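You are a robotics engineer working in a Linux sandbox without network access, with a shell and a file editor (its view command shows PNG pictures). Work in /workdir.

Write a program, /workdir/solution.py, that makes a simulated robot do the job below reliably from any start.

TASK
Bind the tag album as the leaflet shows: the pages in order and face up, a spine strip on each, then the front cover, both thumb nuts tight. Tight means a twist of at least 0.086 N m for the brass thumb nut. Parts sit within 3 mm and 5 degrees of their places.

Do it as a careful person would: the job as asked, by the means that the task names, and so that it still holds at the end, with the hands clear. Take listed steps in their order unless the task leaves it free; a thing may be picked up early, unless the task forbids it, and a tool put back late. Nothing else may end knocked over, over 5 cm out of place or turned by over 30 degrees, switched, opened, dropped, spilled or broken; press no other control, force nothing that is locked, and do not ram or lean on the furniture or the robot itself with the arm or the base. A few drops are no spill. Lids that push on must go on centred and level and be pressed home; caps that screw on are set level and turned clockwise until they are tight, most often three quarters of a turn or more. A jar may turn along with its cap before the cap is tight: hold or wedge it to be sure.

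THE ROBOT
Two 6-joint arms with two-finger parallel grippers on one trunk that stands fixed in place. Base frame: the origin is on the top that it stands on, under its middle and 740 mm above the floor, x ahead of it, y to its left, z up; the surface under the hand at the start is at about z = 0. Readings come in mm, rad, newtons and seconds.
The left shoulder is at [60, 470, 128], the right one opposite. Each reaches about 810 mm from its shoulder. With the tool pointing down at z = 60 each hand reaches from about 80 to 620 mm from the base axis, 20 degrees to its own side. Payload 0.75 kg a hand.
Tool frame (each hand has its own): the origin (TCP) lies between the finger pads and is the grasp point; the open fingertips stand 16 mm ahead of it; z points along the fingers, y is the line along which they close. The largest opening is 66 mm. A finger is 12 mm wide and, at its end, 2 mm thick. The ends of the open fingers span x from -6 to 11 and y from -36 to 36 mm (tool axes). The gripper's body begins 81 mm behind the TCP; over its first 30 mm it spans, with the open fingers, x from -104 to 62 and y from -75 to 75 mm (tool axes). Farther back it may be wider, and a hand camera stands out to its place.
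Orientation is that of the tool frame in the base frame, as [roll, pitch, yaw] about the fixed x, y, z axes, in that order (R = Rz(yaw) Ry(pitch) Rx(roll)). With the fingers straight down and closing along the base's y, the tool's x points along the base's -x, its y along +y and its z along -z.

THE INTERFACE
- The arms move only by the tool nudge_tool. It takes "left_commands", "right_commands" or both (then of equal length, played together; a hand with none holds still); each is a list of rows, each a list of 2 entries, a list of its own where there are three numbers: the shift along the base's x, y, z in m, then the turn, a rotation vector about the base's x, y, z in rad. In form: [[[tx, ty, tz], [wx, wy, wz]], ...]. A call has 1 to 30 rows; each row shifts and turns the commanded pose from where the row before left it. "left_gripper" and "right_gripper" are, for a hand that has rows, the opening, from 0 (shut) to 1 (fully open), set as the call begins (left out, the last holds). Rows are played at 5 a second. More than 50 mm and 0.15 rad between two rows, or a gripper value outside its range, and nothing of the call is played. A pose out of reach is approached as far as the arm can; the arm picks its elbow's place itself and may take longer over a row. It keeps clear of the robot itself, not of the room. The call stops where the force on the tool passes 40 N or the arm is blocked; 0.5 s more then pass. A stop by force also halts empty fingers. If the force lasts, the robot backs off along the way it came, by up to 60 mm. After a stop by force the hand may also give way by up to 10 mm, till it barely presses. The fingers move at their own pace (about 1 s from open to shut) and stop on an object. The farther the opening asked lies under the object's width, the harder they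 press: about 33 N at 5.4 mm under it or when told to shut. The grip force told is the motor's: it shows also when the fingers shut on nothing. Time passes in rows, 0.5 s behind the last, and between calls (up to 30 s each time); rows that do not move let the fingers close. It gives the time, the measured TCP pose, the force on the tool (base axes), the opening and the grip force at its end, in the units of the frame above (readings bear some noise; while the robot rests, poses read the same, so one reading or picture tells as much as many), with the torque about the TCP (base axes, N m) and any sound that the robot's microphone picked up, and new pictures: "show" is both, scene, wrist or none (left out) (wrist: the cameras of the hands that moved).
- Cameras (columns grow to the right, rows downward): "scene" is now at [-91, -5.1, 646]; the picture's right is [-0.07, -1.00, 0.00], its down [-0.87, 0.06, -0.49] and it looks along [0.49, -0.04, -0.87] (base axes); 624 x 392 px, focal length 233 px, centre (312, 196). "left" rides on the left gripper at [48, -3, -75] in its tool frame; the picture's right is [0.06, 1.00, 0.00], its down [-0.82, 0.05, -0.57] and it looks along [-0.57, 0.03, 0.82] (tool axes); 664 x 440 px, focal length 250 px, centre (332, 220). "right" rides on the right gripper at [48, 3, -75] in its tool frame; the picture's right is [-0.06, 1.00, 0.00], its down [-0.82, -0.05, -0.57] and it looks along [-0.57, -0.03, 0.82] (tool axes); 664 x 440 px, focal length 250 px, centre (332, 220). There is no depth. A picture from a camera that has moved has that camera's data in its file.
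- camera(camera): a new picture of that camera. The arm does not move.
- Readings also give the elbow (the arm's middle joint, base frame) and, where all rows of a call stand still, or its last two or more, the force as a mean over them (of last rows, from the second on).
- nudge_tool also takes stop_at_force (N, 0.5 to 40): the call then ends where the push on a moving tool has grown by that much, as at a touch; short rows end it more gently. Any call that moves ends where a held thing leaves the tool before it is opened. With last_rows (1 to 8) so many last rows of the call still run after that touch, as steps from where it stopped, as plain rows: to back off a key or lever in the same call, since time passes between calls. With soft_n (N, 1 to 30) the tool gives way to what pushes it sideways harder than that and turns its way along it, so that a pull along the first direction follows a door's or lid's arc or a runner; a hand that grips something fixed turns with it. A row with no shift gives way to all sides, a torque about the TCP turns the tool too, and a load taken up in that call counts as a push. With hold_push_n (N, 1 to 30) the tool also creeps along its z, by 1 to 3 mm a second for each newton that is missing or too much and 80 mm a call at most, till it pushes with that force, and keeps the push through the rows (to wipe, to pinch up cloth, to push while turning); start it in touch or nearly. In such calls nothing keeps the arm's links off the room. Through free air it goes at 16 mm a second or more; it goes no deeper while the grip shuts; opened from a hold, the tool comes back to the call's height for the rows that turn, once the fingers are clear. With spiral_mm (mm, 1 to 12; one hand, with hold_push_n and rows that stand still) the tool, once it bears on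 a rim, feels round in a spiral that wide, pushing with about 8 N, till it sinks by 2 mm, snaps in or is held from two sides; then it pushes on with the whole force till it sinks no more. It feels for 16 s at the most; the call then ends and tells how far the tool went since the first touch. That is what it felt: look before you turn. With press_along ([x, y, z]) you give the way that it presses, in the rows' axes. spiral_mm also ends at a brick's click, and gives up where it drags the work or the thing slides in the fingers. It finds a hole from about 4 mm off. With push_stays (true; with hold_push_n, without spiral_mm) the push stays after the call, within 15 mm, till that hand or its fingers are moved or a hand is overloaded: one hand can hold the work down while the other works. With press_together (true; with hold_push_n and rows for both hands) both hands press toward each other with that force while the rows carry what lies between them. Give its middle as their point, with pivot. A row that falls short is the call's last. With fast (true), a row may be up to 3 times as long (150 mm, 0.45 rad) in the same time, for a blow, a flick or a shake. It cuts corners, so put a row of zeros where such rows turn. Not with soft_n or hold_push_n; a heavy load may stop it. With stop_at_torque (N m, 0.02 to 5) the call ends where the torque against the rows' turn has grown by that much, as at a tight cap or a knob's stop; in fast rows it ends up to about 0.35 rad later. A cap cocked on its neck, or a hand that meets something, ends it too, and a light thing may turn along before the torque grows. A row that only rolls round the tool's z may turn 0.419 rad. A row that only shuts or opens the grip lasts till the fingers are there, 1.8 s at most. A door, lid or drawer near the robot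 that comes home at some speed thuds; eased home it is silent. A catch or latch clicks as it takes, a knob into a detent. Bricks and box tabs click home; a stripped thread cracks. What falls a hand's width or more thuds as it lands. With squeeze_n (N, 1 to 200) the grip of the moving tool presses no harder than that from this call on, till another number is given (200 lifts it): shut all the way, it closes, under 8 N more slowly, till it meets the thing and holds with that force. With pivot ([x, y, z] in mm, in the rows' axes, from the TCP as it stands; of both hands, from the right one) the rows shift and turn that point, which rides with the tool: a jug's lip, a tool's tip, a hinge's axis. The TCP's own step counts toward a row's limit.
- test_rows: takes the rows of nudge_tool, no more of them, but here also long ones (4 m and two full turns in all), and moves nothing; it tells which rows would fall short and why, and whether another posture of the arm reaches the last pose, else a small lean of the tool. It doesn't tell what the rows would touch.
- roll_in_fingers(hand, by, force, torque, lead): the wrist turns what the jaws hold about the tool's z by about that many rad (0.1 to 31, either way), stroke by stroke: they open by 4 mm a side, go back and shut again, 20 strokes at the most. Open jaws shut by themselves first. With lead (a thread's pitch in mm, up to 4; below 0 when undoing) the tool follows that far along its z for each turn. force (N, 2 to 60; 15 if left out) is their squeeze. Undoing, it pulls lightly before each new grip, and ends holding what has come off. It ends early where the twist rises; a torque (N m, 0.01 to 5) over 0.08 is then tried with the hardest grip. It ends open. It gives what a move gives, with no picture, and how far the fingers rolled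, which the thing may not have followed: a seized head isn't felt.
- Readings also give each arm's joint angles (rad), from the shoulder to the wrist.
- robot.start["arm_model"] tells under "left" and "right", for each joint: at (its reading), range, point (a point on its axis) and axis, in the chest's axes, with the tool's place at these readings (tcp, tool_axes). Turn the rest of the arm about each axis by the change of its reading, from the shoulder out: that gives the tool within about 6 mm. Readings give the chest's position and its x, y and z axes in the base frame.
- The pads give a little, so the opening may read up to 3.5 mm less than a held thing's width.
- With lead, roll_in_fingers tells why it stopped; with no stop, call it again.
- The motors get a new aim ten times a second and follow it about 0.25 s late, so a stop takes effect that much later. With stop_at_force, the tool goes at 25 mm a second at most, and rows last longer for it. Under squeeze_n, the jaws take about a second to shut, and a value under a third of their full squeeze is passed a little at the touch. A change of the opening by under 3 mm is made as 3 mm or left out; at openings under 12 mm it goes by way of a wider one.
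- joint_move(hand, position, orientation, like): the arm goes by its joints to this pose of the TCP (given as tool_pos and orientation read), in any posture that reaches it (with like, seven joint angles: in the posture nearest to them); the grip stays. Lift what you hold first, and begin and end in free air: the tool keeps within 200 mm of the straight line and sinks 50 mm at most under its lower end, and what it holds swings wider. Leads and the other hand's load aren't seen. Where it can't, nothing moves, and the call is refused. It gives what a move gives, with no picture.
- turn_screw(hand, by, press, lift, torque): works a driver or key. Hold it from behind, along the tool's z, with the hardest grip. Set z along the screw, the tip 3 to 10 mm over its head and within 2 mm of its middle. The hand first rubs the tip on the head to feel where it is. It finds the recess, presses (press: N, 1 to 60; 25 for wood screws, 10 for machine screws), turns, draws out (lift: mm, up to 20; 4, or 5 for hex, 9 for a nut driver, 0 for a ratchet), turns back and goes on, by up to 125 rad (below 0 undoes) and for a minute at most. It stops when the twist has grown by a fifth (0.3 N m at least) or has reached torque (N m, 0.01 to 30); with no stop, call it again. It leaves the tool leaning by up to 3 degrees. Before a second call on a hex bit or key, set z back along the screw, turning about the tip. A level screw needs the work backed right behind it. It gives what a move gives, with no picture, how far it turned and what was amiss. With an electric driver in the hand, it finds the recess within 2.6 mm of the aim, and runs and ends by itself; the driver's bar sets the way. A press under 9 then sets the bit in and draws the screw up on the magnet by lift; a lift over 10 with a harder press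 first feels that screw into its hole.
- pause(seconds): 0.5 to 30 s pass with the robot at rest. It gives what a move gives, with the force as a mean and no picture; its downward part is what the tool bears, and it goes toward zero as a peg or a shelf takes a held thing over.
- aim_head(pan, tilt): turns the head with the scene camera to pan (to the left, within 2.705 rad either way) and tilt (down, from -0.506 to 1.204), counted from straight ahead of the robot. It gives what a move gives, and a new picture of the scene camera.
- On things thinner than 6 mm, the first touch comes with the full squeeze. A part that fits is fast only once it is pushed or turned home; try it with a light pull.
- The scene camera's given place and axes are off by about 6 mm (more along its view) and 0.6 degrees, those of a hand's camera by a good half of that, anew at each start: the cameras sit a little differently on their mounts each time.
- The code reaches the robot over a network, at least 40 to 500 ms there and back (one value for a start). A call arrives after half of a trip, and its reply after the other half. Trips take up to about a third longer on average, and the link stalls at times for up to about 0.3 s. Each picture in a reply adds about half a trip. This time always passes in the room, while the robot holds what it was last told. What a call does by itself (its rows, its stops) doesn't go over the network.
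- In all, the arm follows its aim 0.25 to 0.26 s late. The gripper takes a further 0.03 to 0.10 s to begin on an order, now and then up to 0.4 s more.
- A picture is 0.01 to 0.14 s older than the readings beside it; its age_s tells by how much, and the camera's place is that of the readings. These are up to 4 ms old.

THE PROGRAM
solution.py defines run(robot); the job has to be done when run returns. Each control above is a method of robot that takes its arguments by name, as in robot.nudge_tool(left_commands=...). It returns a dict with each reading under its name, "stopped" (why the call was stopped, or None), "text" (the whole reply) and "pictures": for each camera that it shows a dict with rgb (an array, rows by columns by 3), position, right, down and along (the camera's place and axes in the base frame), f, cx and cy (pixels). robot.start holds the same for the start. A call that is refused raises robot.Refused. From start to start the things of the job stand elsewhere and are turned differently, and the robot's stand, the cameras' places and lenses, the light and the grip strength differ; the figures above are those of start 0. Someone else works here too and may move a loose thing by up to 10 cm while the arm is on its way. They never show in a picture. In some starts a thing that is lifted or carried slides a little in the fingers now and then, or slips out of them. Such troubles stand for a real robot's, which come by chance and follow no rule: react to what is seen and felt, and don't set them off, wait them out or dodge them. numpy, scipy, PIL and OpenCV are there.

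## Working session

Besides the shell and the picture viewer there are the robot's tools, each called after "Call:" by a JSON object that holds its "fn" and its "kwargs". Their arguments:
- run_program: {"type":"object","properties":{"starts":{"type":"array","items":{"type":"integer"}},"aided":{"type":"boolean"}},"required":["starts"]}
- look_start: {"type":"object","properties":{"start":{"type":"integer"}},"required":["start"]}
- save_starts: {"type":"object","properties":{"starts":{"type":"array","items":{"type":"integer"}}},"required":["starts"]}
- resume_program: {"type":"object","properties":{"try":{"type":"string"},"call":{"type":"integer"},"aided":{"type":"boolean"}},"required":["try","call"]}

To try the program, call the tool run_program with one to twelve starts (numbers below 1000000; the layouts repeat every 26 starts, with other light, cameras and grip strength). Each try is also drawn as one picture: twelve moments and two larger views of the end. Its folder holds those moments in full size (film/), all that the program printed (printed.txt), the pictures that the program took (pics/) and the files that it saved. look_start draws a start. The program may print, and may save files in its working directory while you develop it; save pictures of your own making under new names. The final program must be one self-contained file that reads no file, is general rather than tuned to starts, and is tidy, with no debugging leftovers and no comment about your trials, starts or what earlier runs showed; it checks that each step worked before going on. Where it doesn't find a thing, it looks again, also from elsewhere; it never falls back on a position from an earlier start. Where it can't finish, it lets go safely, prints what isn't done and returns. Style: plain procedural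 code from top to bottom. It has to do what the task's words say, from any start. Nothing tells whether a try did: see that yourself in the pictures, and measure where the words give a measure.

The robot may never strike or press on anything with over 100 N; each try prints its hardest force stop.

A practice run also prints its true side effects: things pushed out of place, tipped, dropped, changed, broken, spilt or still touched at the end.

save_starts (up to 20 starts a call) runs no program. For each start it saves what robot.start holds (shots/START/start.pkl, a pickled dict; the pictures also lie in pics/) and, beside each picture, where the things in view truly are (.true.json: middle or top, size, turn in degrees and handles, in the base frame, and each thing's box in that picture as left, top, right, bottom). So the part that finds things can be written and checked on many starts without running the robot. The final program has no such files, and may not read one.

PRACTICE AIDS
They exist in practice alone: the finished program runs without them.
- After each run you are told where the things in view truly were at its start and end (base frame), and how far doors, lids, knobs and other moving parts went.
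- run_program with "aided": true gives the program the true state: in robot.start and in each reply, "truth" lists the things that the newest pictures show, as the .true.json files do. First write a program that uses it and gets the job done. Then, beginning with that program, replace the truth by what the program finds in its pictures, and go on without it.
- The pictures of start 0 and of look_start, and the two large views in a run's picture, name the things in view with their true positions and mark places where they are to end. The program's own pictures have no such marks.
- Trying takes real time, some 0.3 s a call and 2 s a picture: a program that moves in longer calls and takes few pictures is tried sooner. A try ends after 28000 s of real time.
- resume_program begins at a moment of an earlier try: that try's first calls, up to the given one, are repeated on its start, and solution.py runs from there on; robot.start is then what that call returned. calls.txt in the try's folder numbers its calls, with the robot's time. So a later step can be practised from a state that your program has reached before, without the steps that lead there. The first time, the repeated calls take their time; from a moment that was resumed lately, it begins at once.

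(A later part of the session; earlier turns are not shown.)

Call:
{"fn": "resume_program", "kwargs": {"try": "runs/045_start14", "call": 356, "aided": true}}

```text
start 14: the program ran to its end; ended at 792 s after 55 calls; force stops 0; side effects: none; picture: runs/047_start14/film.png
truly, at the start (base frame, mm): album back with two posts middle [346.0, -69.0, 23.0], turned 10.0 degrees; black spine strip middle [282.0, -400.0, 16.0], turned -90.0 degrees; teal tag page middle [388.0, 116.0, 17.0], turned -91.0 degrees; black spine strip middle [324.0, -400.0, 16.0], turned -90.0 degrees; cream tag page middle [304.0, 277.0, 17.0], turned -91.0 degrees; black spine strip middle [366.0, -400.0, 16.0], turned -90.0 degrees; red tag page middle [390.0, 276.0, 17.0], turned -91.0 degrees; black spine strip middle [408.0, -400.0, 16.0], turned -90.0 degrees; blue tag page middle [302.0, 117.0, 17.0], turned -91.0 degrees; album front cover middle [388.0, -240.0, 16.0], turned -90.0 degrees; brass thumb nut middle [290.0, -216.0, 13.0], turned -4.0 degrees; brass thumb nut middle [297.0, -272.0, 13.0], turned -90.0 degrees; album parts board middle [345.0, -320.0, 7.0], turned -90.0 degrees; tag page board middle [346.0, 197.0, 7.0], turned -91.0 degrees; tag album leaflet middle [628.0, -13.0, 133.0], turned -92.0 degrees; napkin middle [300.0, -603.0, 20.0], its own corners [[291.0, -515.0, 1.0], [277.0, -585.0, 6.0], [290.0, -707.0, 1.0], [381.0, -544.0, 1.0]], 24% lying open
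truly, at the end (base frame, mm): album back with two posts middle [153.0, 10.0, 23.0], turned -88.0 degrees; black spine strip middle [282.0, -400.0, 16.0], turned -90.0 degrees; teal tag page middle [153.0, 11.0, 12.0], turned -89.0 degrees; cream tag page middle [154.0, 10.0, 18.0], turned -88.0 degrees; black spine strip middle [170.0, 10.0, 19.0], turned -88.0 degrees; red tag page middle [137.0, 239.0, 3.0], turned 90.0 degrees; black spine strip middle [408.0, -400.0, 16.0], turned -90.0 degrees; blue tag page middle [302.0, 117.0, 17.0], turned -91.0 degrees; album front cover middle [388.0, -240.0, 16.0], turned -90.0 degrees; brass thumb nut middle [290.0, -216.0, 13.0], turned -4.0 degrees; brass thumb nut middle [297.0, -272.0, 13.0], turned -90.0 degrees; napkin middle [300.0, -603.0, 20.0], its own corners [[291.0, -515.0, 1.0], [277.0, -585.0, 6.0], [290.0, -707.0, 1.0], [381.0, -544.0, 1.0]], 24% lying open; tag page board middle [346.0, 197.0, 7.0], turned -91.0 degrees; album parts board middle [345.0, -320.0, 7.0], turned -90.0 degrees; red ribbon reel middle [625.0, -500.0, 12.0], turned -90.0 degrees; rumpled yellow t-shirt middle [290.0, 524.0, 28.0], its own corners (two of the hem, then the upper outer ends) [[227.0, 542.0, 2.0], [256.0, 455.0, 2.0], [286.0, 428.0, 1.0], [246.0, 606.0, 1.0]], the middle of its top edge [389.0, 503.0, 2.0], 20% lying open
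```

```bash
cd /workdir; grep -v "  fit \|  posts\|\] \(go\|bind\|step_down\|descend\) TROUBLE" runs/047_start14/dev.txt | cut -c1-170 | head -60; ls runs/047_start14/pics | tail -32 | tr '\n' ' '
```

```text
[362] survey red page [(212, 156)]
[364]   measure red page [(213.4 162.2 7.3 | 0.96 -0.50 85.81) 0.87]
[371]   descend True z 18.7 [-0.03 -0.41 -0.61] [ 0.21 -0.31  0.01] F [-0.7, 1.0, 3.2]
[372]    before grip red tag page [212.0, 164.0, 3.0] -94.0 (216.8 210.2 19.3 | -179.69 20.23 85.91)
[373]    opening 53.5
[375] picked tips [217.5  207.18  62.81] F [0.1, 1.2, -3.7] 53.5 ([212.0, 164.0, 62.0], -94.0, 179)
[378] raised tips [142.19 311.51 133.36] F [-1.2, 3.4, 0.8] 53.5 ([138.0, 307.0, 86.0], -96.0, 98)
[381]   descend True z 125.7 [-0.89  0.   -0.56] [-0.51 -0.11  0.61] F [1.6, -1.4, 2.3]
[382] 122 tips [140.91 312.07 121.27] F [1.5, -0.7, 1.5] 53.5 ([137.0, 308.0, 74.0], -97.0, 97)
[385]   descend True z 119.7 [-0.91 -0.53  0.25] [-0.51 -0.11  0.72] F [0.5, -0.4, 2.3]
[386] 116 tips [140.91 311.67 114.62] F [0.3, -1.6, 1.6] 53.5 ([137.0, 308.0, 67.0], -97.0, 97)
[388]   descend True z 115.8 [-0.78 -0.91 -0.53] [-0.67  0.08  0.56] F [0.1, -1.6, 6.0]
[389] 112 tips [140.78 311.59 111.44] F [0.1, -2.0, 5.8] 53.5 ([137.0, 308.0, 65.0], -95.0, 98)
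[391]   descend False z 111.8 [-0.42 -1.77 -3.1 ] [-0.78  0.08  0.73] F [-0.7, -2.1, 6.5]
[392] 108 tips [140.42 311.9  110.05] F [-0.7, -2.0, 5.8] 53.5 ([138.0, 308.0, 64.0], -91.0, 98)
[394] 90 tips [139.73 296.67 110.78] F [0.4, 4.9, 4.6] 53.5 ([137.0, 297.0, 65.0], -90.0, 93)
[396] 100 tips [139.63 277.62 109.58] F [-0.1, 1.3, 2.3] 53.5 ([137.0, 285.0, 65.0], 91.0, 84)
[398] 110 tips [139.72 256.37 103.74] F [-0.6, 0.9, 4.2] 53.5 ([137.0, 273.0, 63.0], 90.0, 72)
[400] 120 tips [139.49 238.43  93.72] F [0.0, -0.6, 2.2] 53.5 ([137.0, 262.0, 58.0], 90.0, 61)
[402] 130 tips [139.46 226.01  83.24] F [1.2, -5.9, 2.3] 53.5 ([137.0, 257.0, 53.0], 90.0, 52)
[404] 140 tips [138.8  213.66  67.94] F [1.5, -6.2, 1.4] 53.5 ([137.0, 251.0, 44.0], 91.0, 40)
[406] 160 tips [139.3  195.83  36.23] F [-0.1, -5.3, 0.7] 53.5 ([137.0, 241.0, 26.0], 91.0, 20)
[408] 177 tips [138.68 190.64   5.74] F [-0.5, -2.9, -2.2] 53.5 ([137.0, 239.0, 8.0], 90.0, 4)
[411] end tips [140.31 190.1   63.41] F [0.0, 0.9, -2.6] 64.5 ([137.0, 239.0, 3.0], 90.0, 0)
444_left.json 444_left.png 444_scene.json 444_scene.png 446_left.json 446_left.png 446_scene.json 446_scene.png 448_left.json 448_left.png 448_scene.json 448_scene.png 450_left.json 450_left.png 450_scene.json 450_scene.png 452_left.json 452_left.png 452_scene.json 452_scene.png 454_left.json 454_left.png 454_scene.json 454_scene.png 456_left.json 456_left.png 456_scene.json 456_scene.png 459_left.json 459_left.png 459_scene.json 459_scene.png 
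```

```bash
cd /workdir; ls; wc -l src/*.py; cat mk.sh; cat sm.sh
```

```text
an1.py
an2.py
an3.py
an4.py
an5.py
an6.py
an7.py
ins.py
kin5.pkl
ld.py
lf.py
mk.sh
mkexp.py
mont.py
off.py
pics
plot.py
rect.py
runs
sh.py
shots
sm.sh
solution.py
src
src_030
src_033
src_042
src_bak1
st.py
start0
t1.py
t2.py
t3.py
tab.py
vis0.py
  124 src/a_head.py
  208 src/b_arm.py
  329 src/c_eye.py
  716 src/d_job.py
   35 src/e1.py
   74 src/e2.py
   56 src/e2lib.py
   76 src/e3.py
   51 src/e4.py
    6 src/e5.py
    3 src/e6.py
   25 src/e7.py
   18 src/e8.py
   20 src/stress.py
   21 src/t_id.py
   34 src/t_motion.py
  116 src/z_dev.py
 1912 total
#!/bin/bash
# mk.sh [extra]: development build; mk.sh final: the clean file
cd /workdir
if [ "$1" = final ]; then cat src/a_head.py src/b_arm.py src/c_eye.py src/d_job.py > solution.py
else cat src/a_head.py src/b_arm.py src/c_eye.py src/d_job.py src/z_dev.py $1 > solution.py; fi
python3 -c "import ast;ast.parse(open('/workdir/solution.py').read())"
#!/bin/bash
# sm.sh N: digest of the last N runs
for d in $(ls -d runs/* | tail -$1); do echo "## $d $(tail -1 $d/calls.txt | cut -d' ' -f1-3) | $(tail -1 $d/printed.txt | cut -c1-150)"; grep "TROUBLE\|MOVED\|NOTE\|SOUND\|) False\|stopped\|Error" $d/dev.txt | grep -v "\] \(bind\|set_nut\|tighten\|set_up_album\) TROUBLE xx\|torque grew" | cut -c1-170 | head -${2:-12}; done
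```

```bash
cd /workdir; cat src/a_head.py src/b_arm.py
```

```text
"""Binds the tag album: pages and spine strips onto the posts, then the cover and both thumb nuts.

Lengths are in mm and angles in rad. Poses are 4 x 4 matrices. A part's frame lies in the middle
of its top face, x along it, y towards its spine, z up. The album's frame is that of its back.
"""
from types import SimpleNamespace

import cv2
import numpy as np
from scipy.optimize import least_squares
from scipy.spatial.transform import Rotation

DEG = np.pi / 180

# The robot
JOINTS = [0, 1, 3, 4, 5, 6]
FRICTION = np.array([0.004, 0.012, 0.005, 0.0025, 0.0, 0.005])  # how far each joint trails its aim
FULL_OPENING = 66.0
FINGERTIP = 16.0
PAD_MIDDLE = 3.0
TIPS = np.array((PAD_MIDDLE, 0, FINGERTIP))
TIP_CORNER = np.array((9.0, 0, 15.7))
GRIPPER_ENDS = np.array([(0, -75, -96), (0, 75, -96)])
TRUNK_RADIUS = 52.0
CAMERA_TURN = {"left": (-28.08, -26.44, 83.57), "right": (-26.86, -28.55, 90.16)}  # degrees
FINGER = np.array([(14.36, 13.13, -10), (9.18, 1.97, 15.66), (7.4, 0.13, 15.44), (-0.59, 0.19, 15.66),
                   (-22.3, 6.16, -45)])  # a shut finger's outline as the hand's camera sees it

# The album, as the leaflet shows it
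ORDER = ["teal page", "strip", "cream page", "strip", "red page", "strip", "blue page", "strip", "cover"]
POSTS = np.array([(-42.0, 17.0), (42.0, 17.0)])
POST_RADIUS = 2.5
FLAT_RADIUS = 1.55
POST_HEIGHT = 36.0
BACK_TOP = 9.0
RAIL_TOP = 14.0
BOARD_TOP = 6.0
LAYER = 3.0
COVER_TOP = LAYER * len(ORDER)
NUT_HEIGHT = 13.0
NUT_SINKS = 3.7  # how far a nut slips onto its post before the thread takes
NUT_TRAVEL = 4.8  # how far it is then screwed down to the cover
PITCH = 0.8
TIGHT = 0.16  # N m: well over the 0.086 asked for, because the wrist feels a twist only roughly

# Bounds of log(red / green), log(blue / green), their sum and log(green), each less that of the table
COLOURS = {
    "teal": ((-1.2, -0.16, -9, -0.9), (-0.25, 0.14, 9, 0.4)),
    "cream": ((-0.15, -0.1, -9, 0.0), (0.05, 0.25, 9, 2.0)),
    "red": ((0.42, -0.25, -9, -1.4), (1.3, 0.08, 9, 0.1)),
    "blue": ((-0.7, 0.22, -9, -1.2), (-0.17, 0.7, 9, 0.2)),
    "brown": ((0.18, -0.33, 0.03, -1.8), (0.42, -0.02, 9, -0.6)),
    "black": ((-0.15, -0.08, -9, -3.0), (0.1, 0.3, 9, -1.1)),
    "brass": ((-0.05, -3.0, -9, -1.0), (0.6, -0.55, 9, 1.0)),
}

job = SimpleNamespace()


class Trouble(Exception):
    """A step could not be finished."""


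# ---------------------------------------------------------------- poses

def frame(position=(0, 0, 0), turn=(0, 0, 0)):
    pose = np.eye(4)
    pose[:3, :3] = cv2.Rodrigues(np.array(turn, float))[0]
    pose[:3, 3] = position
    return pose


def shift(x=0.0, y=0.0, z=0.0):
    return frame((x, y, z))


def lying(x, y, z, yaw):
    return frame((x, y, z), (0, 0, yaw))


def pointing_down(x, y, z, yaw):
    return lying(x, y, z, yaw) @ frame(turn=(0, np.pi, 0))


def spin(angle):
    return frame(turn=(0, 0, angle))


def yaw_of(pose):
    return np.arctan2(pose[1, 0], pose[0, 0])


def tilt_of(pose):
    return np.arccos(np.clip(pose[2, 2], -1, 1))


def levelled(pose):
    return lying(*pose[:3, 3], yaw_of(pose))


def wrap(angle):
    return (angle + np.pi) % (2 * np.pi) - np.pi


def inverse(pose):
    return np.linalg.inv(pose)


def carry(pose, points):
    return np.asarray(points, float) @ pose[:3, :3].T + pose[:3, 3]


def length(vectors):
    return np.linalg.norm(vectors, axis=-1)


def gap(goal, pose):
    """The shift and the turn, in the outer frame's axes, that lead from pose to goal."""
    turn = Rotation.from_matrix(goal[:3, :3] @ pose[:3, :3].T).as_rotvec()
    return np.r_[goal[:3, 3] - pose[:3, 3], turn]


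def apart(pose, other):
    return length(pose[:2, 3] - other[:2, 3])


# ---------------------------------------------------------------- arms

def make_arm(name, start):
    model = start["arm_model"][name]
    side = 1 if name == "left" else -1
    chest = np.array(start["chest position"], float)
    axes = np.array(model["axis"], float)[JOINTS]
    arm = SimpleNamespace(
        name=name, side=side, at=np.array(model["at"])[JOINTS], axes=axes / length(axes)[:, None],
        home=frame(model["tcp"] + chest, Rotation.from_matrix(np.transpose(model["tool_axes"])).as_rotvec()),
        points=np.array(model["point"])[JOINTS] + chest, limits=np.array(model["range"])[JOINTS],
        mount=frame((48, -3 * side, -75), np.array(CAMERA_TURN[name]) * DEG), table_tone=np.zeros(4),
        offsets=np.zeros(6), sag=np.zeros(6), lean=np.zeros(6), load=None, upright=None)
    read_arm(arm, start)
    arm.aim = arm.q
    return arm


def chain(arm, q):
    """The tool's pose and its Jacobian at these joint angles."""
    pose, axes, points = np.eye(4), [], []
    for axis, point, angle in zip(arm.axes, arm.points, q - arm.at):
        axes.append(pose[:3, :3] @ axis)
        points.append(carry(pose, point))
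        link = frame(turn=axis * angle)
        link[:3, 3] = point - link[:3, :3] @ point
        pose = pose @ link
    pose = pose @ arm.home
    return pose, np.vstack([np.cross(axes, pose[:3, 3] - np.array(points)).T, np.transpose(axes)])


def solve(arm, goal, q):
    """The joint angles near q that give this tool pose."""
    for _ in range(60):
        pose, jacobian = chain(arm, q)
        step = np.linalg.lstsq(jacobian, gap(goal, pose), rcond=1e-7)[0]
        q = q + step / max(1, np.abs(step).max() / 0.3)
        if np.abs(step).max() < 1e-5:
            break
    return q


def joints_for(arm, goal):
    """The joint readings at which the tool truly has this pose, or None if it is out of reach."""
    q = solve(arm, goal, arm.q + arm.offsets)
    missed = np.abs(gap(goal, chain(arm, q)[0])).max() > 0.05
    q = q - arm.offsets
    q[5] = wrap(q[5])
    cramped = length(goal[:2, 3] - arm.points[0, :2]) < 180
    if missed or cramped or np.any(q < arm.limits[:, 0] + 0.04) or np.any(q > arm.limits[:, 1] - 0.04):
        return None
    return q


def tool(arm):
    return chain(arm, arm.q + arm.offsets)[0]


def read_arm(arm, reply):
    told = frame(reply[arm.name + "_tool_pos"],
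                 Rotation.from_euler("xyz", reply[arm.name + "_orientation"]).as_rotvec())
    arm.q = solve(arm, told, np.array(reply[arm.name + "_joint angles"])[JOINTS])
    arm.opening = reply[arm.name + "_grip_width"]


def note(reply):
    job.reply = reply
    for arm in job.arms:
        read_arm(arm, reply)
    return reply


def play(arm, aims, **options):
    """Sends joint aims as rows. Tells why the motion was stopped, if it was."""
    for first in range(0, len(aims), 30):
        part = aims[first:first + 30]
        poses = [chain(arm, q)[0] for q in [arm.aim] + part]
        steps = [gap(after, before) for before, after in zip(poses, poses[1:])]
        rows = [[(step[:3] / 1000).tolist(), step[3:].tolist()] for step in steps]
        reply = note(job.robot.nudge_tool(**{arm.name + "_commands": rows}, **options))
        arm.aim = part[-1]
        if reply["stopped"]:
            for each in job.arms:
                each.aim = each.q
            return reply["stopped"]
    return None


def move(arm, aims, **options):
    stopped = play(arm, aims + aims[-1:], **options)
    if stopped:
        raise Trouble(f"the {arm.name} arm was stopped: {stopped}")
    if np.abs(arm.aim - arm.q).max() > 0.13:
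        swing(arm, tool(arm), arm.q)
        raise Trouble(f"the {arm.name} arm fell short")


def plan(arm, goals, pace):
    """Joint readings along straight lines through the goals, easing in and out of each."""
    path, start = [], arm.q
    for goal in goals:
        end = joints_for(arm, goal)
        if end is None:
            raise Trouble(f"the {arm.name} hand cannot reach {goal[:3, 3].round()}")
        origin = chain(arm, start + arm.offsets)[0][:3, 3]
        rows = max(length(goal[:3, 3] - origin) / pace, np.abs(end - start).sum() / 0.2,
                   abs(end[5] - start[5]) / 0.085)
        count = int(np.ceil(1.3 * rows)) + 1
        speed = np.minimum(1, np.minimum(np.arange(1, count + 1), np.arange(count, 0, -1)) / (1 + count / 5))
        for share in np.cumsum(speed) / speed.sum():
            q = start + share * (end - start) + arm.offsets
            pose = chain(arm, q)[0]
            pose[:3, 3] = origin + share * (goal[:3, 3] - origin)
            path.append(solve(arm, pose, q) - arm.offsets)
        start = end
    return path


def go(arm, *goals, pace=35, **options):
    """Moves through the goals, with each joint's aim led ahead by its friction."""
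    aims, turned, last = [], arm.q, arm.q
    moved = np.zeros(6, bool)
    for q in plan(arm, goals, pace):
        way = np.sign(q - last)
        arm.lean = np.where(np.abs(q - turned) > 0.002, way, arm.lean)
        turned = np.where(way == arm.lean, q, turned)
        moved |= np.abs(q - arm.q) > 0.02
        aims.append(q + arm.sag + arm.lean * FRICTION)
        last = q
    move(arm, aims, **options)
    arm.sag = np.where(moved, arm.aim - arm.q - arm.lean * FRICTION, arm.sag)


def miss_at(arm, goal, point):
    """How far a point of the tool is from where it is to be."""
    pose = tool(arm)
    return np.r_[carry(goal, point) - carry(pose, point), gap(goal, pose)[3:]]


def step_down(arm, miss, point, drop, within):
    """One step of a descent. The wrist makes up for errors too small to move the big joints for."""
    pose, jacobian = chain(arm, arm.q + arm.offsets)
    jacobian[:3] += np.cross(jacobian[3:].T, pose[:3, :3] @ point).T
    levers = np.maximum(length(jacobian[:3].T), 45)
    fix = np.linalg.solve(jacobian, miss * (1, 1, 0, 1, 1, 1))
    large = np.abs(fix) * levers > 2.5
    fix[:3] *= (large[0], large[1:3].any(), large[1:3].any())
    flat = [0, 1, 5]
    fix[3:] = np.linalg.solve(jacobian[flat, 3:], miss[flat] - jacobian[flat, :3] @ fix[:3])
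    fix[[3, 5]] *= (np.abs(fix) * levers > 0.7 * within)[[3, 5]]
    step = 0.6 * fix + np.linalg.solve(jacobian, (0, 0, -drop, 0, 0, 0))
    lean = np.where(np.abs(step) * levers > 0.15, np.sign(step), arm.lean)
    aim = arm.aim + step + (lean - arm.lean) * FRICTION
    arm.lean = lean
    rows = int(max(drop / 4, np.abs(aim - arm.aim).sum() / 0.1)) + 1
    move(arm, list(np.linspace(arm.aim, aim, rows + 1)[1:]))


def descend(arm, goal, point=(0, 0, 0), within=1.0, gate=7.0):
    """Comes steadily down on the goal, lined up from the gate's height on. Tells whether it got there."""
    waits, owed, push, touching = 0, 0.0, 0.0, arm.aim
    while owed < 9 and push < 13:
        miss = miss_at(arm, goal, point)
        height = -miss[2]
        if height < 0.7:
            return True
        drop = np.clip(0.7 * (height - gate), min(2.2, height + 0.3), 12)
        if max(length(miss[:2]), abs(miss[5]) * 45) > within and abs(height - gate) < 2.5 and waits < 7:
            drop, waits = 0.3, waits + 1
        step_down(arm, miss, point, drop, within)
        owed = max(0, owed + drop - height - miss_at(arm, goal, point)[2])
        push = job.reply[arm.name + "_ft_force"][2] * (owed > 1)
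        touching = arm.aim if owed < 3 and push < 13 else touching
    move(arm, [(arm.aim + touching) / 2, touching])
    return False


def swing(arm, goal, like):
    """Goes to a pose by the joints, in the posture nearest to like."""
    q = solve(arm, goal, like) - arm.offsets
    pose = chain(arm, q)[0]
    reply = note(job.robot.joint_move(hand=arm.name, position=pose[:3, 3].tolist(), like=np.insert(q, 2, 0).tolist(),
                                      orientation=Rotation.from_matrix(pose[:3, :3]).as_euler("xyz").tolist()))
    arm.aim, arm.sag, arm.lean = arm.q if reply["stopped"] else q, np.zeros(6), np.zeros(6)
    if reply["stopped"]:
        raise Trouble(f"the {arm.name} arm was stopped: {reply['stopped']}")


def relax(arm):
    """Takes the lead for friction off the joints' aims, so that nothing drags the hand one way."""
    aim, arm.lean = arm.aim - arm.lean * FRICTION, np.zeros(6)
    move(arm, [aim])


def circling(arm, centre, angle):
    """Joint aims that turn the tool about the upright line through a point."""
    pose, start = tool(arm), arm.q + arm.offsets
    aims, q = [], start
    for turn in np.linspace(0, angle, int(abs(angle) / 0.14) + 2)[1:]:
        q = solve(arm, frame(centre) @ spin(turn) @ frame(-centre) @ pose, q)
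        aims.append(arm.aim + q - start)
    return aims


def set_grip(arm, opening, squeeze=200):
    play(arm, [arm.aim] * 4, squeeze_n=squeeze, **{arm.name + "_gripper": min(1.0, opening / FULL_OPENING)})
```

```bash
cd /workdir; cat src/c_eye.py
```

```text
# ---------------------------------------------------------------- shapes

def circle(centre, radius, count=20):
    angles = np.arange(count) * 2 * np.pi / count
    return np.array(centre) + radius * np.c_[np.cos(angles), np.sin(angles)]


def rectangle(long, wide):
    return np.array([(-1, -1), (1, -1), (1, 1), (-1, 1)]) * (long / 2, wide / 2)


def gear(teeth=12, tip=13.0, root=9.85, half=1.45):
    tooth = [(root, -half, 0), (tip, -half, 0), (tip, half, 0), (root, half, 0)]
    return np.vstack([carry(spin(2 * np.pi * (k + 0.5) / teeth), tooth)[:, :2] for k in range(teeth)])


def make_shape(outline, holes, thickness, colour, lies_on, symmetry):
    """An upright prism, with a map of the distance to its edge (below 0 inside, 5 cells a mm)."""
    rings = [np.array(outline, float)] + [hole[::-1] for hole in holes]
    solid = np.zeros((901, 901), np.uint8)
    cv2.fillPoly(solid, [np.int32(np.round((ring * 5 + 450) * 16)) for ring in rings], 1, shift=4)
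    depth = (cv2.distanceTransform(1 - solid, cv2.DIST_L2, 5) - cv2.distanceTransform(solid, cv2.DIST_L2, 5)) / 5
    points, along = [], []
    for ring in rings:
        for start, end in zip(ring, np.roll(ring, -1, axis=0)):
            count = max(1, int(length(end - start) / (1.3 if colour == "brass" else 2.2)))
            points += [start + (end - start) * (k + 0.5) / count for k in range(count)]
            along += [(end - start) / length(end - start)] * count
    return SimpleNamespace(points=np.pad(points, ((0, 0), (0, 1))), along=np.pad(along, ((0, 0), (0, 1))),
                           depth=depth, thickness=thickness, colour=colour, top=lies_on + thickness,
                           size=np.ptp(rings[0], axis=0), symmetry=symmetry)


def make_shapes():
    tag = [(-56, -27), (65, -27), (65, 27), (-56, 27), (-65, 18), (-65, -18)]
    holes = [circle(post, 3) for post in POSTS]
    shapes = {colour + " page": make_shape(tag, holes, LAYER, colour, RAIL_TOP, 1)
              for colour in ("teal", "cream", "red", "blue")}
    shapes["cover"] = make_shape(tag, holes, LAYER, "brown", RAIL_TOP, 1)
    shapes["strip"] = make_shape(rectangle(112, 16), [hole - (0, 17) for hole in holes], LAYER, "black", RAIL_TOP, 2)
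    shapes["back"] = make_shape(rectangle(130, 54), [], BACK_TOP, "brown", 0, 2)
    shapes["nut"] = make_shape(gear(), [circle((0, 0), 2.33)], NUT_HEIGHT, "brass", BOARD_TOP, 12)
    return shapes


def depth_in(shape, points):
    cells = np.clip(np.round(points[..., :2] * 5 + 450), 0, 900).astype(int)
    return shape.depth[cells[..., 1], cells[..., 0]]


def shape_edges(shape, eye):
    """Points on a shape's silhouette from this eye, with the directions along it and out of it."""
    outward = np.cross(shape.along, (0, 0, 1))
    facing = ((eye - shape.points) * outward).sum(axis=1) > 0
    points = shape.points - np.outer(facing, (0, 0, shape.thickness))
    rays = (eye - points) / (eye - points)[:, 2:]
    through = np.where(facing, 1, -1)[:, None] * shape.thickness * rays
    free = np.all([depth_in(shape, points + share * through) > -0.25 for share in (0.2, 0.4, 0.7, 1)], axis=0)
    return points[free], shape.along[free], outward[free]


def post_edges(post, eye):
    """The silhouette of a post's threaded end, followed by the rim of the flat on top of it."""
    towards = eye[:2] - post
    bearing = np.arctan2(towards[1], towards[0])
    half = np.arccos(min(1, POST_RADIUS / length(towards)))
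    chamfer = POST_RADIUS - FLAT_RADIUS
    spots = [(angle, POST_RADIUS, chamfer, False) for angle in np.linspace(half, 2 * np.pi - half, 12)]
    spots += [(angle, POST_RADIUS, below, True) for angle in (-half, half) for below in np.linspace(2, 7, 6)]
    spots += [(angle, FLAT_RADIUS, 0, False) for angle in np.arange(12) * 30 * DEG]
    angle, radius, below, upright = np.array(spots, float).T
    outward = np.c_[np.cos(bearing + angle), np.sin(bearing + angle), np.zeros(len(spots))]
    points = np.r_[post, POST_HEIGHT] + radius[:, None] * outward - np.outer(below, (0, 0, 1))
    return points, np.where(upright[:, None] > 0, (0, 0, 1), np.cross((0, 0, 1), outward)), outward


def finger_edges(opening):
    points, along, outward = [], [], []
    for side in (-1, 1):
        corners = (FINGER + (0, opening / 2, 0)) * (1, side, 1)
        for k, count, out in ((0, 14, (1, 0, 0)), (2, 5, (0, -side, 0)), (3, 20, (0, -side, 0))):
            edge = corners[k + 1] - corners[k]
            points += [corners[k] + share * edge for share in np.linspace(0.13, 0.87, count)]
            along += [edge / length(edge)] * count
            outward += [out] * count
    return np.array(points), np.array(along), np.array(outward, float)


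# ---------------------------------------------------------------- pictures

def make_view(picture, pose, table_tone):
    rgb = np.float32(picture["rgb"])
    red, green, blue = cv2.split(np.log(cv2.GaussianBlur(rgb, (0, 0), 0.6) + 8))
    tone = np.dstack([red - green, blue - green, red + blue - 2 * green, green])
    clear = np.zeros(rgb.shape[:2], np.float32)
    clear[3:-3, 3:-3] = 1
    return SimpleNamespace(rgb=rgb, tone=tone - np.float32(table_tone), clear=clear, pose=pose, f=picture["f"],
                           centre=np.array([picture["cx"], picture["cy"]]) - 0.5)


def project(view, points):
    local = carry(inverse(view.pose), points)
    return local[..., :2] / np.maximum(local[..., 2:], 1) * view.f + view.centre


def sample(image, pixels):
    return cv2.remap(image, np.float32(pixels), None, cv2.INTER_LINEAR)


def plane(centre, reach, height, cell):
    x, y = np.meshgrid(np.arange(-reach[0], reach[0] + 0.1, cell), np.arange(-reach[1], reach[1] + 0.1, cell))
    return np.dstack([x + centre[0], y + centre[1], np.full(x.shape, height)])


def bare_table_tone(view):
    """The colour of the table just in front of the trunk."""
    pixels = project(view, plane((140, 0), (50, 130), 0, 4))
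    return np.median(sample(view.tone, pixels)[sample(view.clear, pixels) > 0.99], axis=0)


def scene_view():
    picture = job.robot.camera(camera="scene")["pictures"]["scene"]
    axes = np.transpose([picture["right"], picture["down"], picture["along"]])
    view = make_view(picture, frame(picture["position"], Rotation.from_matrix(axes).as_rotvec()), np.zeros(4))
    view.tone -= bare_table_tone(view)
    return view


def hand_view(arm):
    play(arm, [arm.aim], show="wrist")
    view = make_view(job.reply["pictures"][arm.name], tool(arm) @ arm.mount, arm.table_tone)
    rows, columns = view.clear.shape
    for side, border in ((-1, 0), (1, columns)):
        corners = (FINGER + (0, arm.opening / 2, 0)) * (1, side, 1)
        corners[0] += 0.6 * (corners[0] - corners[1])
        pixels = project(view, carry(tool(arm), corners))
        rest = [(pixels[-1, 0], rows), (border, rows), (border, 198), (pixels[0, 0], 198)]
        outline = [np.int32(np.round(np.vstack([pixels, rest])))]
        cv2.fillPoly(view.clear, outline, 0)
        cv2.polylines(view.clear, outline, True, 0, 9)
    return view


def likeness(view, colour):
    """How well each pixel fits a colour, from 0 to 1."""
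    low, high = np.float32(COLOURS[colour])
    beyond = np.maximum(np.maximum(low - view.tone, view.tone - high), 0) / np.float32([0.05, 0.06, 0.05, 0.35])
    alike = np.exp(-0.5 * (beyond[..., :3] ** 2).sum(axis=2)) / (1 + beyond[..., 3] ** 2)
    if colour == "cream":  # it is much like the table, but brighter than what lies round it
        light = view.tone[..., 3] + view.tone[..., 1] / 2
        pale = view.clear * (light > -0.6)
        around = cv2.blur(light * pale, (151, 151)) / (cv2.blur(pale, (151, 151)) + 0.001)
        if view.pose[2, 3] > 400:  # from afar it is small enough to be told from its rim, also in a shadow
            around = cv2.erode(cv2.GaussianBlur(light, (0, 0), 1), np.ones((11, 11))) + 0.08
        alike *= np.clip((light - around) / 0.15, 0, 1)
    return alike


def locate(view, shape, centre, reach, height, cell):
    """Level poses at which the picture shows a patch of this shape and colour, the best first."""
    half = np.ceil((length(shape.size) / 2 + 9) / cell) * cell
    grid = plane(centre, np.add(reach, half), height, cell)
    patch = sample(likeness(view, shape.colour) * view.clear, project(view, grid))
    yaws = np.arange(0, 2 * np.pi / max(2, shape.symmetry), 5 * DEG)
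    scores = []
    for yaw in yaws:
        depth = depth_in(shape, carry(spin(-yaw), plane((0, 0), (half, half), 0, cell)))
        inside, around = depth < -0.5, (depth > 2) & (depth < 9)
        scores.append(cv2.filter2D(patch, -1, np.float32(inside / inside.sum() - around / around.sum())))
    best = np.max(scores, axis=0) * np.all(np.abs(grid[..., :2] - centre) <= reach, axis=2)
    found, floor = [], best.max() / 3
    while best.max() > max(0.1, floor) and len(found) < 6:
        at = np.unravel_index(best.argmax(), best.shape)
        pose = lying(*grid[at], yaws[np.argmax([score[at] for score in scores])])
        found.append(pose)
        best[np.all(np.abs(carry(inverse(pose), grid)[..., :2]) < 0.9 * shape.size, axis=2)] = 0
    return found


def locate_bores(view, near, reach):
    """Poses in the plane of near at which the picture shows a dark spot in an evenly bright disc."""
    grid = plane((0, 0), (reach + 9, reach + 9), 0, 0.5)
    pixels = project(view, carry(near, grid))
    light, clear = sample(view.tone[..., 3], pixels), sample(view.clear, pixels)
    radius = length(plane((0, 0), (7, 7), 0, 0.5))
    bore, disc = np.float32(radius < 1.6), np.uint8((radius > 3.8) & (radius < 7))
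    depth = cv2.erode(light + 9 * (1 - clear), disc) - cv2.filter2D(light, -1, bore / bore.sum())
    depth *= (cv2.erode(clear, np.uint8(radius < 4)) > 0.99) & (length(grid) < reach)
    found = []
    while depth.max() > 0.25 and len(found) < 6:
        at = grid[np.unravel_index(depth.argmax(), depth.shape)]
        found.append(near @ shift(*at))
        depth[length(grid - at) < 12] = 0
    return found


def edge_pixels(view, pose, points, along, outward):
    """Where a model's edge points fall in the picture, and the directions out of the model there."""
    pixels = project(view, carry(pose, points))
    normals = (project(view, carry(pose, points + 0.1 * along)) - pixels)[:, ::-1] * (1, -1)
    away = ((project(view, carry(pose, points + 0.1 * outward)) - pixels) * normals).sum(axis=1)
    return pixels, normals * (np.where(away < 0, -1, 1) / np.maximum(length(normals), 1e-9))[:, None]


def find_edges(view, alike, pixels, normals, reach):
    """How far along each normal the colour ends, and how sharply."""
    steps = np.arange(-reach - 2, reach + 2.01, 0.25)
    lines = pixels[:, None] + normals[:, None] * steps[:, None]
    beside = 0.7 * (normals[:, ::-1] * (1, -1))[:, None]
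    colours = (sample(view.rgb, lines - beside) + sample(view.rgb, lines) + sample(view.rgb, lines + beside)) / 3
    alike, clear = sample(alike, lines), sample(view.clear, lines) > 0.99
    slope = length(colours[:, 11:-5] - colours[:, 5:-11])
    ending = np.clip(0.2 + alike[:, :-16] - alike[:, 16:], 0, 1)
    peak = np.pad((slope[:, 1:-1] >= slope[:, :-2]) & (slope[:, 1:-1] >= slope[:, 2:]), ((0, 0), (1, 1)))
    score = np.sqrt(slope) * ending * peak * clear[:, 8:-8] * np.exp(-(steps[8:-8] / reach) ** 2)
    rows, at = np.arange(len(pixels)), np.clip(score.argmax(axis=1), 1, score.shape[1] - 2)
    before, top, after = slope[rows, at - 1], slope[rows, at], slope[rows, at + 1]
    between = np.clip(0.5 * (before - after) / np.minimum(before - 2 * top + after, -1e-6), -1, 1)
    return steps[8:-8][at] + 0.25 * between, top * (score[rows, at] > 0)


def fit(view, guess, edges, colour, spread, reaches):
    """Moves a model onto the picture's edges. Gives its pose and the share of edges that agree.

    spread tells how far the guess may be off, in its own axes: x, y, z in mm, then in degrees.
    """
    alike, pose, share = likeness(view, colour) if colour else view.clear * 0, guess, 0.0
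    firmness = 1 / (np.array(spread) * (1, 1, 1, DEG, DEG, DEG)) ** 2
    for reach in reaches:
        points, along, outward = edges(carry(inverse(pose), view.pose[:3, 3]))
        pixels, normals = edge_pixels(view, pose, points, along, outward)
        shown = sample(view.clear, pixels[None])[0] > 0.99
        if shown.sum() < 12:
            return guess, 0.0
        points, pixels, normals = points[shown], pixels[shown], normals[shown]
        offsets, sharpness = find_edges(view, alike, pixels, normals, reach)
        targets = pixels + normals * offsets[:, None]
        scale = max(0.4, reach / 4)
        for _ in range(4):
            to_camera = inverse(view.pose) @ pose
            local = carry(to_camera, points)
            errors = ((targets - project(view, carry(pose, points))) * normals).sum(axis=1)
            rates = np.c_[normals, -(normals * local[:, :2]).sum(axis=1) / local[:, 2]] * view.f / local[:, 2:]
            rates = rates @ to_camera[:3, :3]
            rates = np.c_[rates, np.cross(points, rates)]
            weights = (sharpness > 9) / (scale ** 2 + errors ** 2) / 2
            strayed = gap(inverse(guess) @ pose, np.eye(4))
            change = np.linalg.solve(rates.T @ (rates * weights[:, None]) + np.diag(firmness),
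                                     rates.T @ (weights * errors) - firmness * strayed)
            pose = pose @ frame(change[:3], change[3:])
        share = np.mean((sharpness > 9) & (np.abs(errors) < 0.8))
    return pose, share


def fit_shape(view, shape, guess, spread, reaches):
    if shape.colour == "brass":  # it glares, so only the rim of its top face is to be trusted
        rim = shape.points, shape.along, np.cross(shape.along, (0, 0, 1))
        return fit(view, guess, lambda eye: rim, None, spread, reaches)
    return fit(view, guess, lambda eye: shape_edges(shape, eye), shape.colour, spread, reaches)


def has_colour(view, shape, pose):
    """Tells whether the top face of a plate in this pose has the colour that it should, along its spine too."""
    grid = plane((0, 0), shape.size / 2, 0, 2)
    pixels = project(view, carry(pose, grid))
    face = sample(view.clear, pixels) * (depth_in(shape, grid) < -2)
    alike = sample(likeness(view, shape.colour), pixels)
    return all((alike * part).sum() >= 0.25 * part.sum() for part in (face, face * (grid[..., 1] > shape.size[1] / 4)))


def is_plain(view, pose):
    """Tells whether the middle of a plate is free of a bright label."""
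    pixels = project(view, carry(pose, plane((0, 0), (30, 22), 0, 1)))
    light = sample(view.tone[..., 3], pixels)[sample(view.clear, pixels) > 0.99]
    return len(light) > 1500 and np.ptp(np.percentile(light, (30, 88))) < 0.4


def is_face_down(view, pose):
    """Tells whether a page lacks the sharp outlines of its ornaments, or the cover those of its label."""
    pixels = project(view, carry(pose, plane((0, 0), (48, 12), 0, 1)))
    tone, clear = cv2.blur(sample(view.tone, pixels), (2, 2)), sample(view.clear, pixels) > 0.99
    steps = length(tone[3:, 3:] - tone[:-3, :-3]) * clear[3:, 3:] * clear[:-3, :-3]
    return np.percentile(steps, 98) < 0.35


def post_scores(view, brass, album, post, shifts):
    """How much the picture looks like a post's end at each shift from where it is expected."""
    pixels, normals = edge_pixels(view, album, *post_edges(post, carry(inverse(album), view.pose[:3, 3])))
    tip = np.r_[post, POST_HEIGHT]
    moved = project(view, carry(album, tip + shifts)) - project(view, carry(album, tip))
    spots = pixels + moved.reshape(-1, 1, 2)
    clear = sample(view.clear, spots)
    slope = length(sample(view.rgb, spots + 0.6 * normals) - sample(view.rgb, spots - 0.6 * normals))
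    flat = spots[:, 24:]
    around = np.sort(sample(view.rgb, flat + 1.5 * normals[24:])[..., 1], axis=1)[:, -2]
    glare = np.clip((sample(view.rgb, flat.mean(axis=1, keepdims=True))[:, 0, 1] - around) / 18, 0, 1)
    inside = sample(brass, spots - 1.1 * normals)
    glare *= np.clip(inside.sum(axis=1) / 1.5, 0, 1)  # a white spot with no brass round it is no post
    inside[:, :12] = np.maximum(inside[:, :12], glare[:, None])
    ending = ((inside - sample(brass, spots + 1.8 * normals)) * clear)[:, :24].mean(axis=1)
    scores = ((np.sqrt(slope / 40) * clear).mean(axis=1) + 0.3 * glare) * np.clip(0.2 + 1.5 * ending, 0, 1)
    return scores.reshape(shifts.shape[:-1])


def fit_posts(view, album, reach, twist=1.0, bare=(0, 1)):
    """Moves the album's pose by up to reach so that it fits the bare posts. Tells how well each is seen.

    Highlights blur where the farther post ends, so its height is left free and it only tells the turn.
    """
    brass = likeness(view, "brass")
    near = min(bare, key=lambda post: length(carry(album, (*POSTS[post], POST_HEIGHT)) - view.pose[:3, 3]))
    shifts = np.zeros((2, 3))
    for span in (reach, 0.25 + reach / 20):
        steps = np.linspace(-span, span, 61 if span > 6 else 41)
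        scores = np.zeros((2, len(steps), len(steps)))
        for post in bare:
            heights = [0] if post == near else np.linspace(-3, 2, 6)
            grid = np.stack(np.meshgrid(heights, steps, steps, indexing="ij"), axis=-1)[..., [1, 2, 0]]
            scores[post] = post_scores(view, brass, album, POSTS[post], grid + shifts[post]).max(axis=0)
        turn = (shifts[1, 1] + steps - shifts[0, 1] - steps[:, None]) / np.ptp(POSTS[:, 0]) / DEG
        doubt = ((steps[:, None, None] + shifts[0, 0]) / reach) ** 2 + (turn / twist) ** 2
        total = scores[0, :, :, None] + scores[1, :, None, :] - 0.03 * doubt
        x, one, two = np.unravel_index(total.argmax(), total.shape)
        shifts[:, :2] += steps[[[x, one], [x, two]]]
    middle = np.r_[POSTS.mean(axis=0), 0]
    moved = frame(middle + shifts.mean(axis=0), (0, 0, turn[one, two] * DEG)) @ frame(-middle)
    return album @ moved, scores[(0, 1), x, (one, two)]
```

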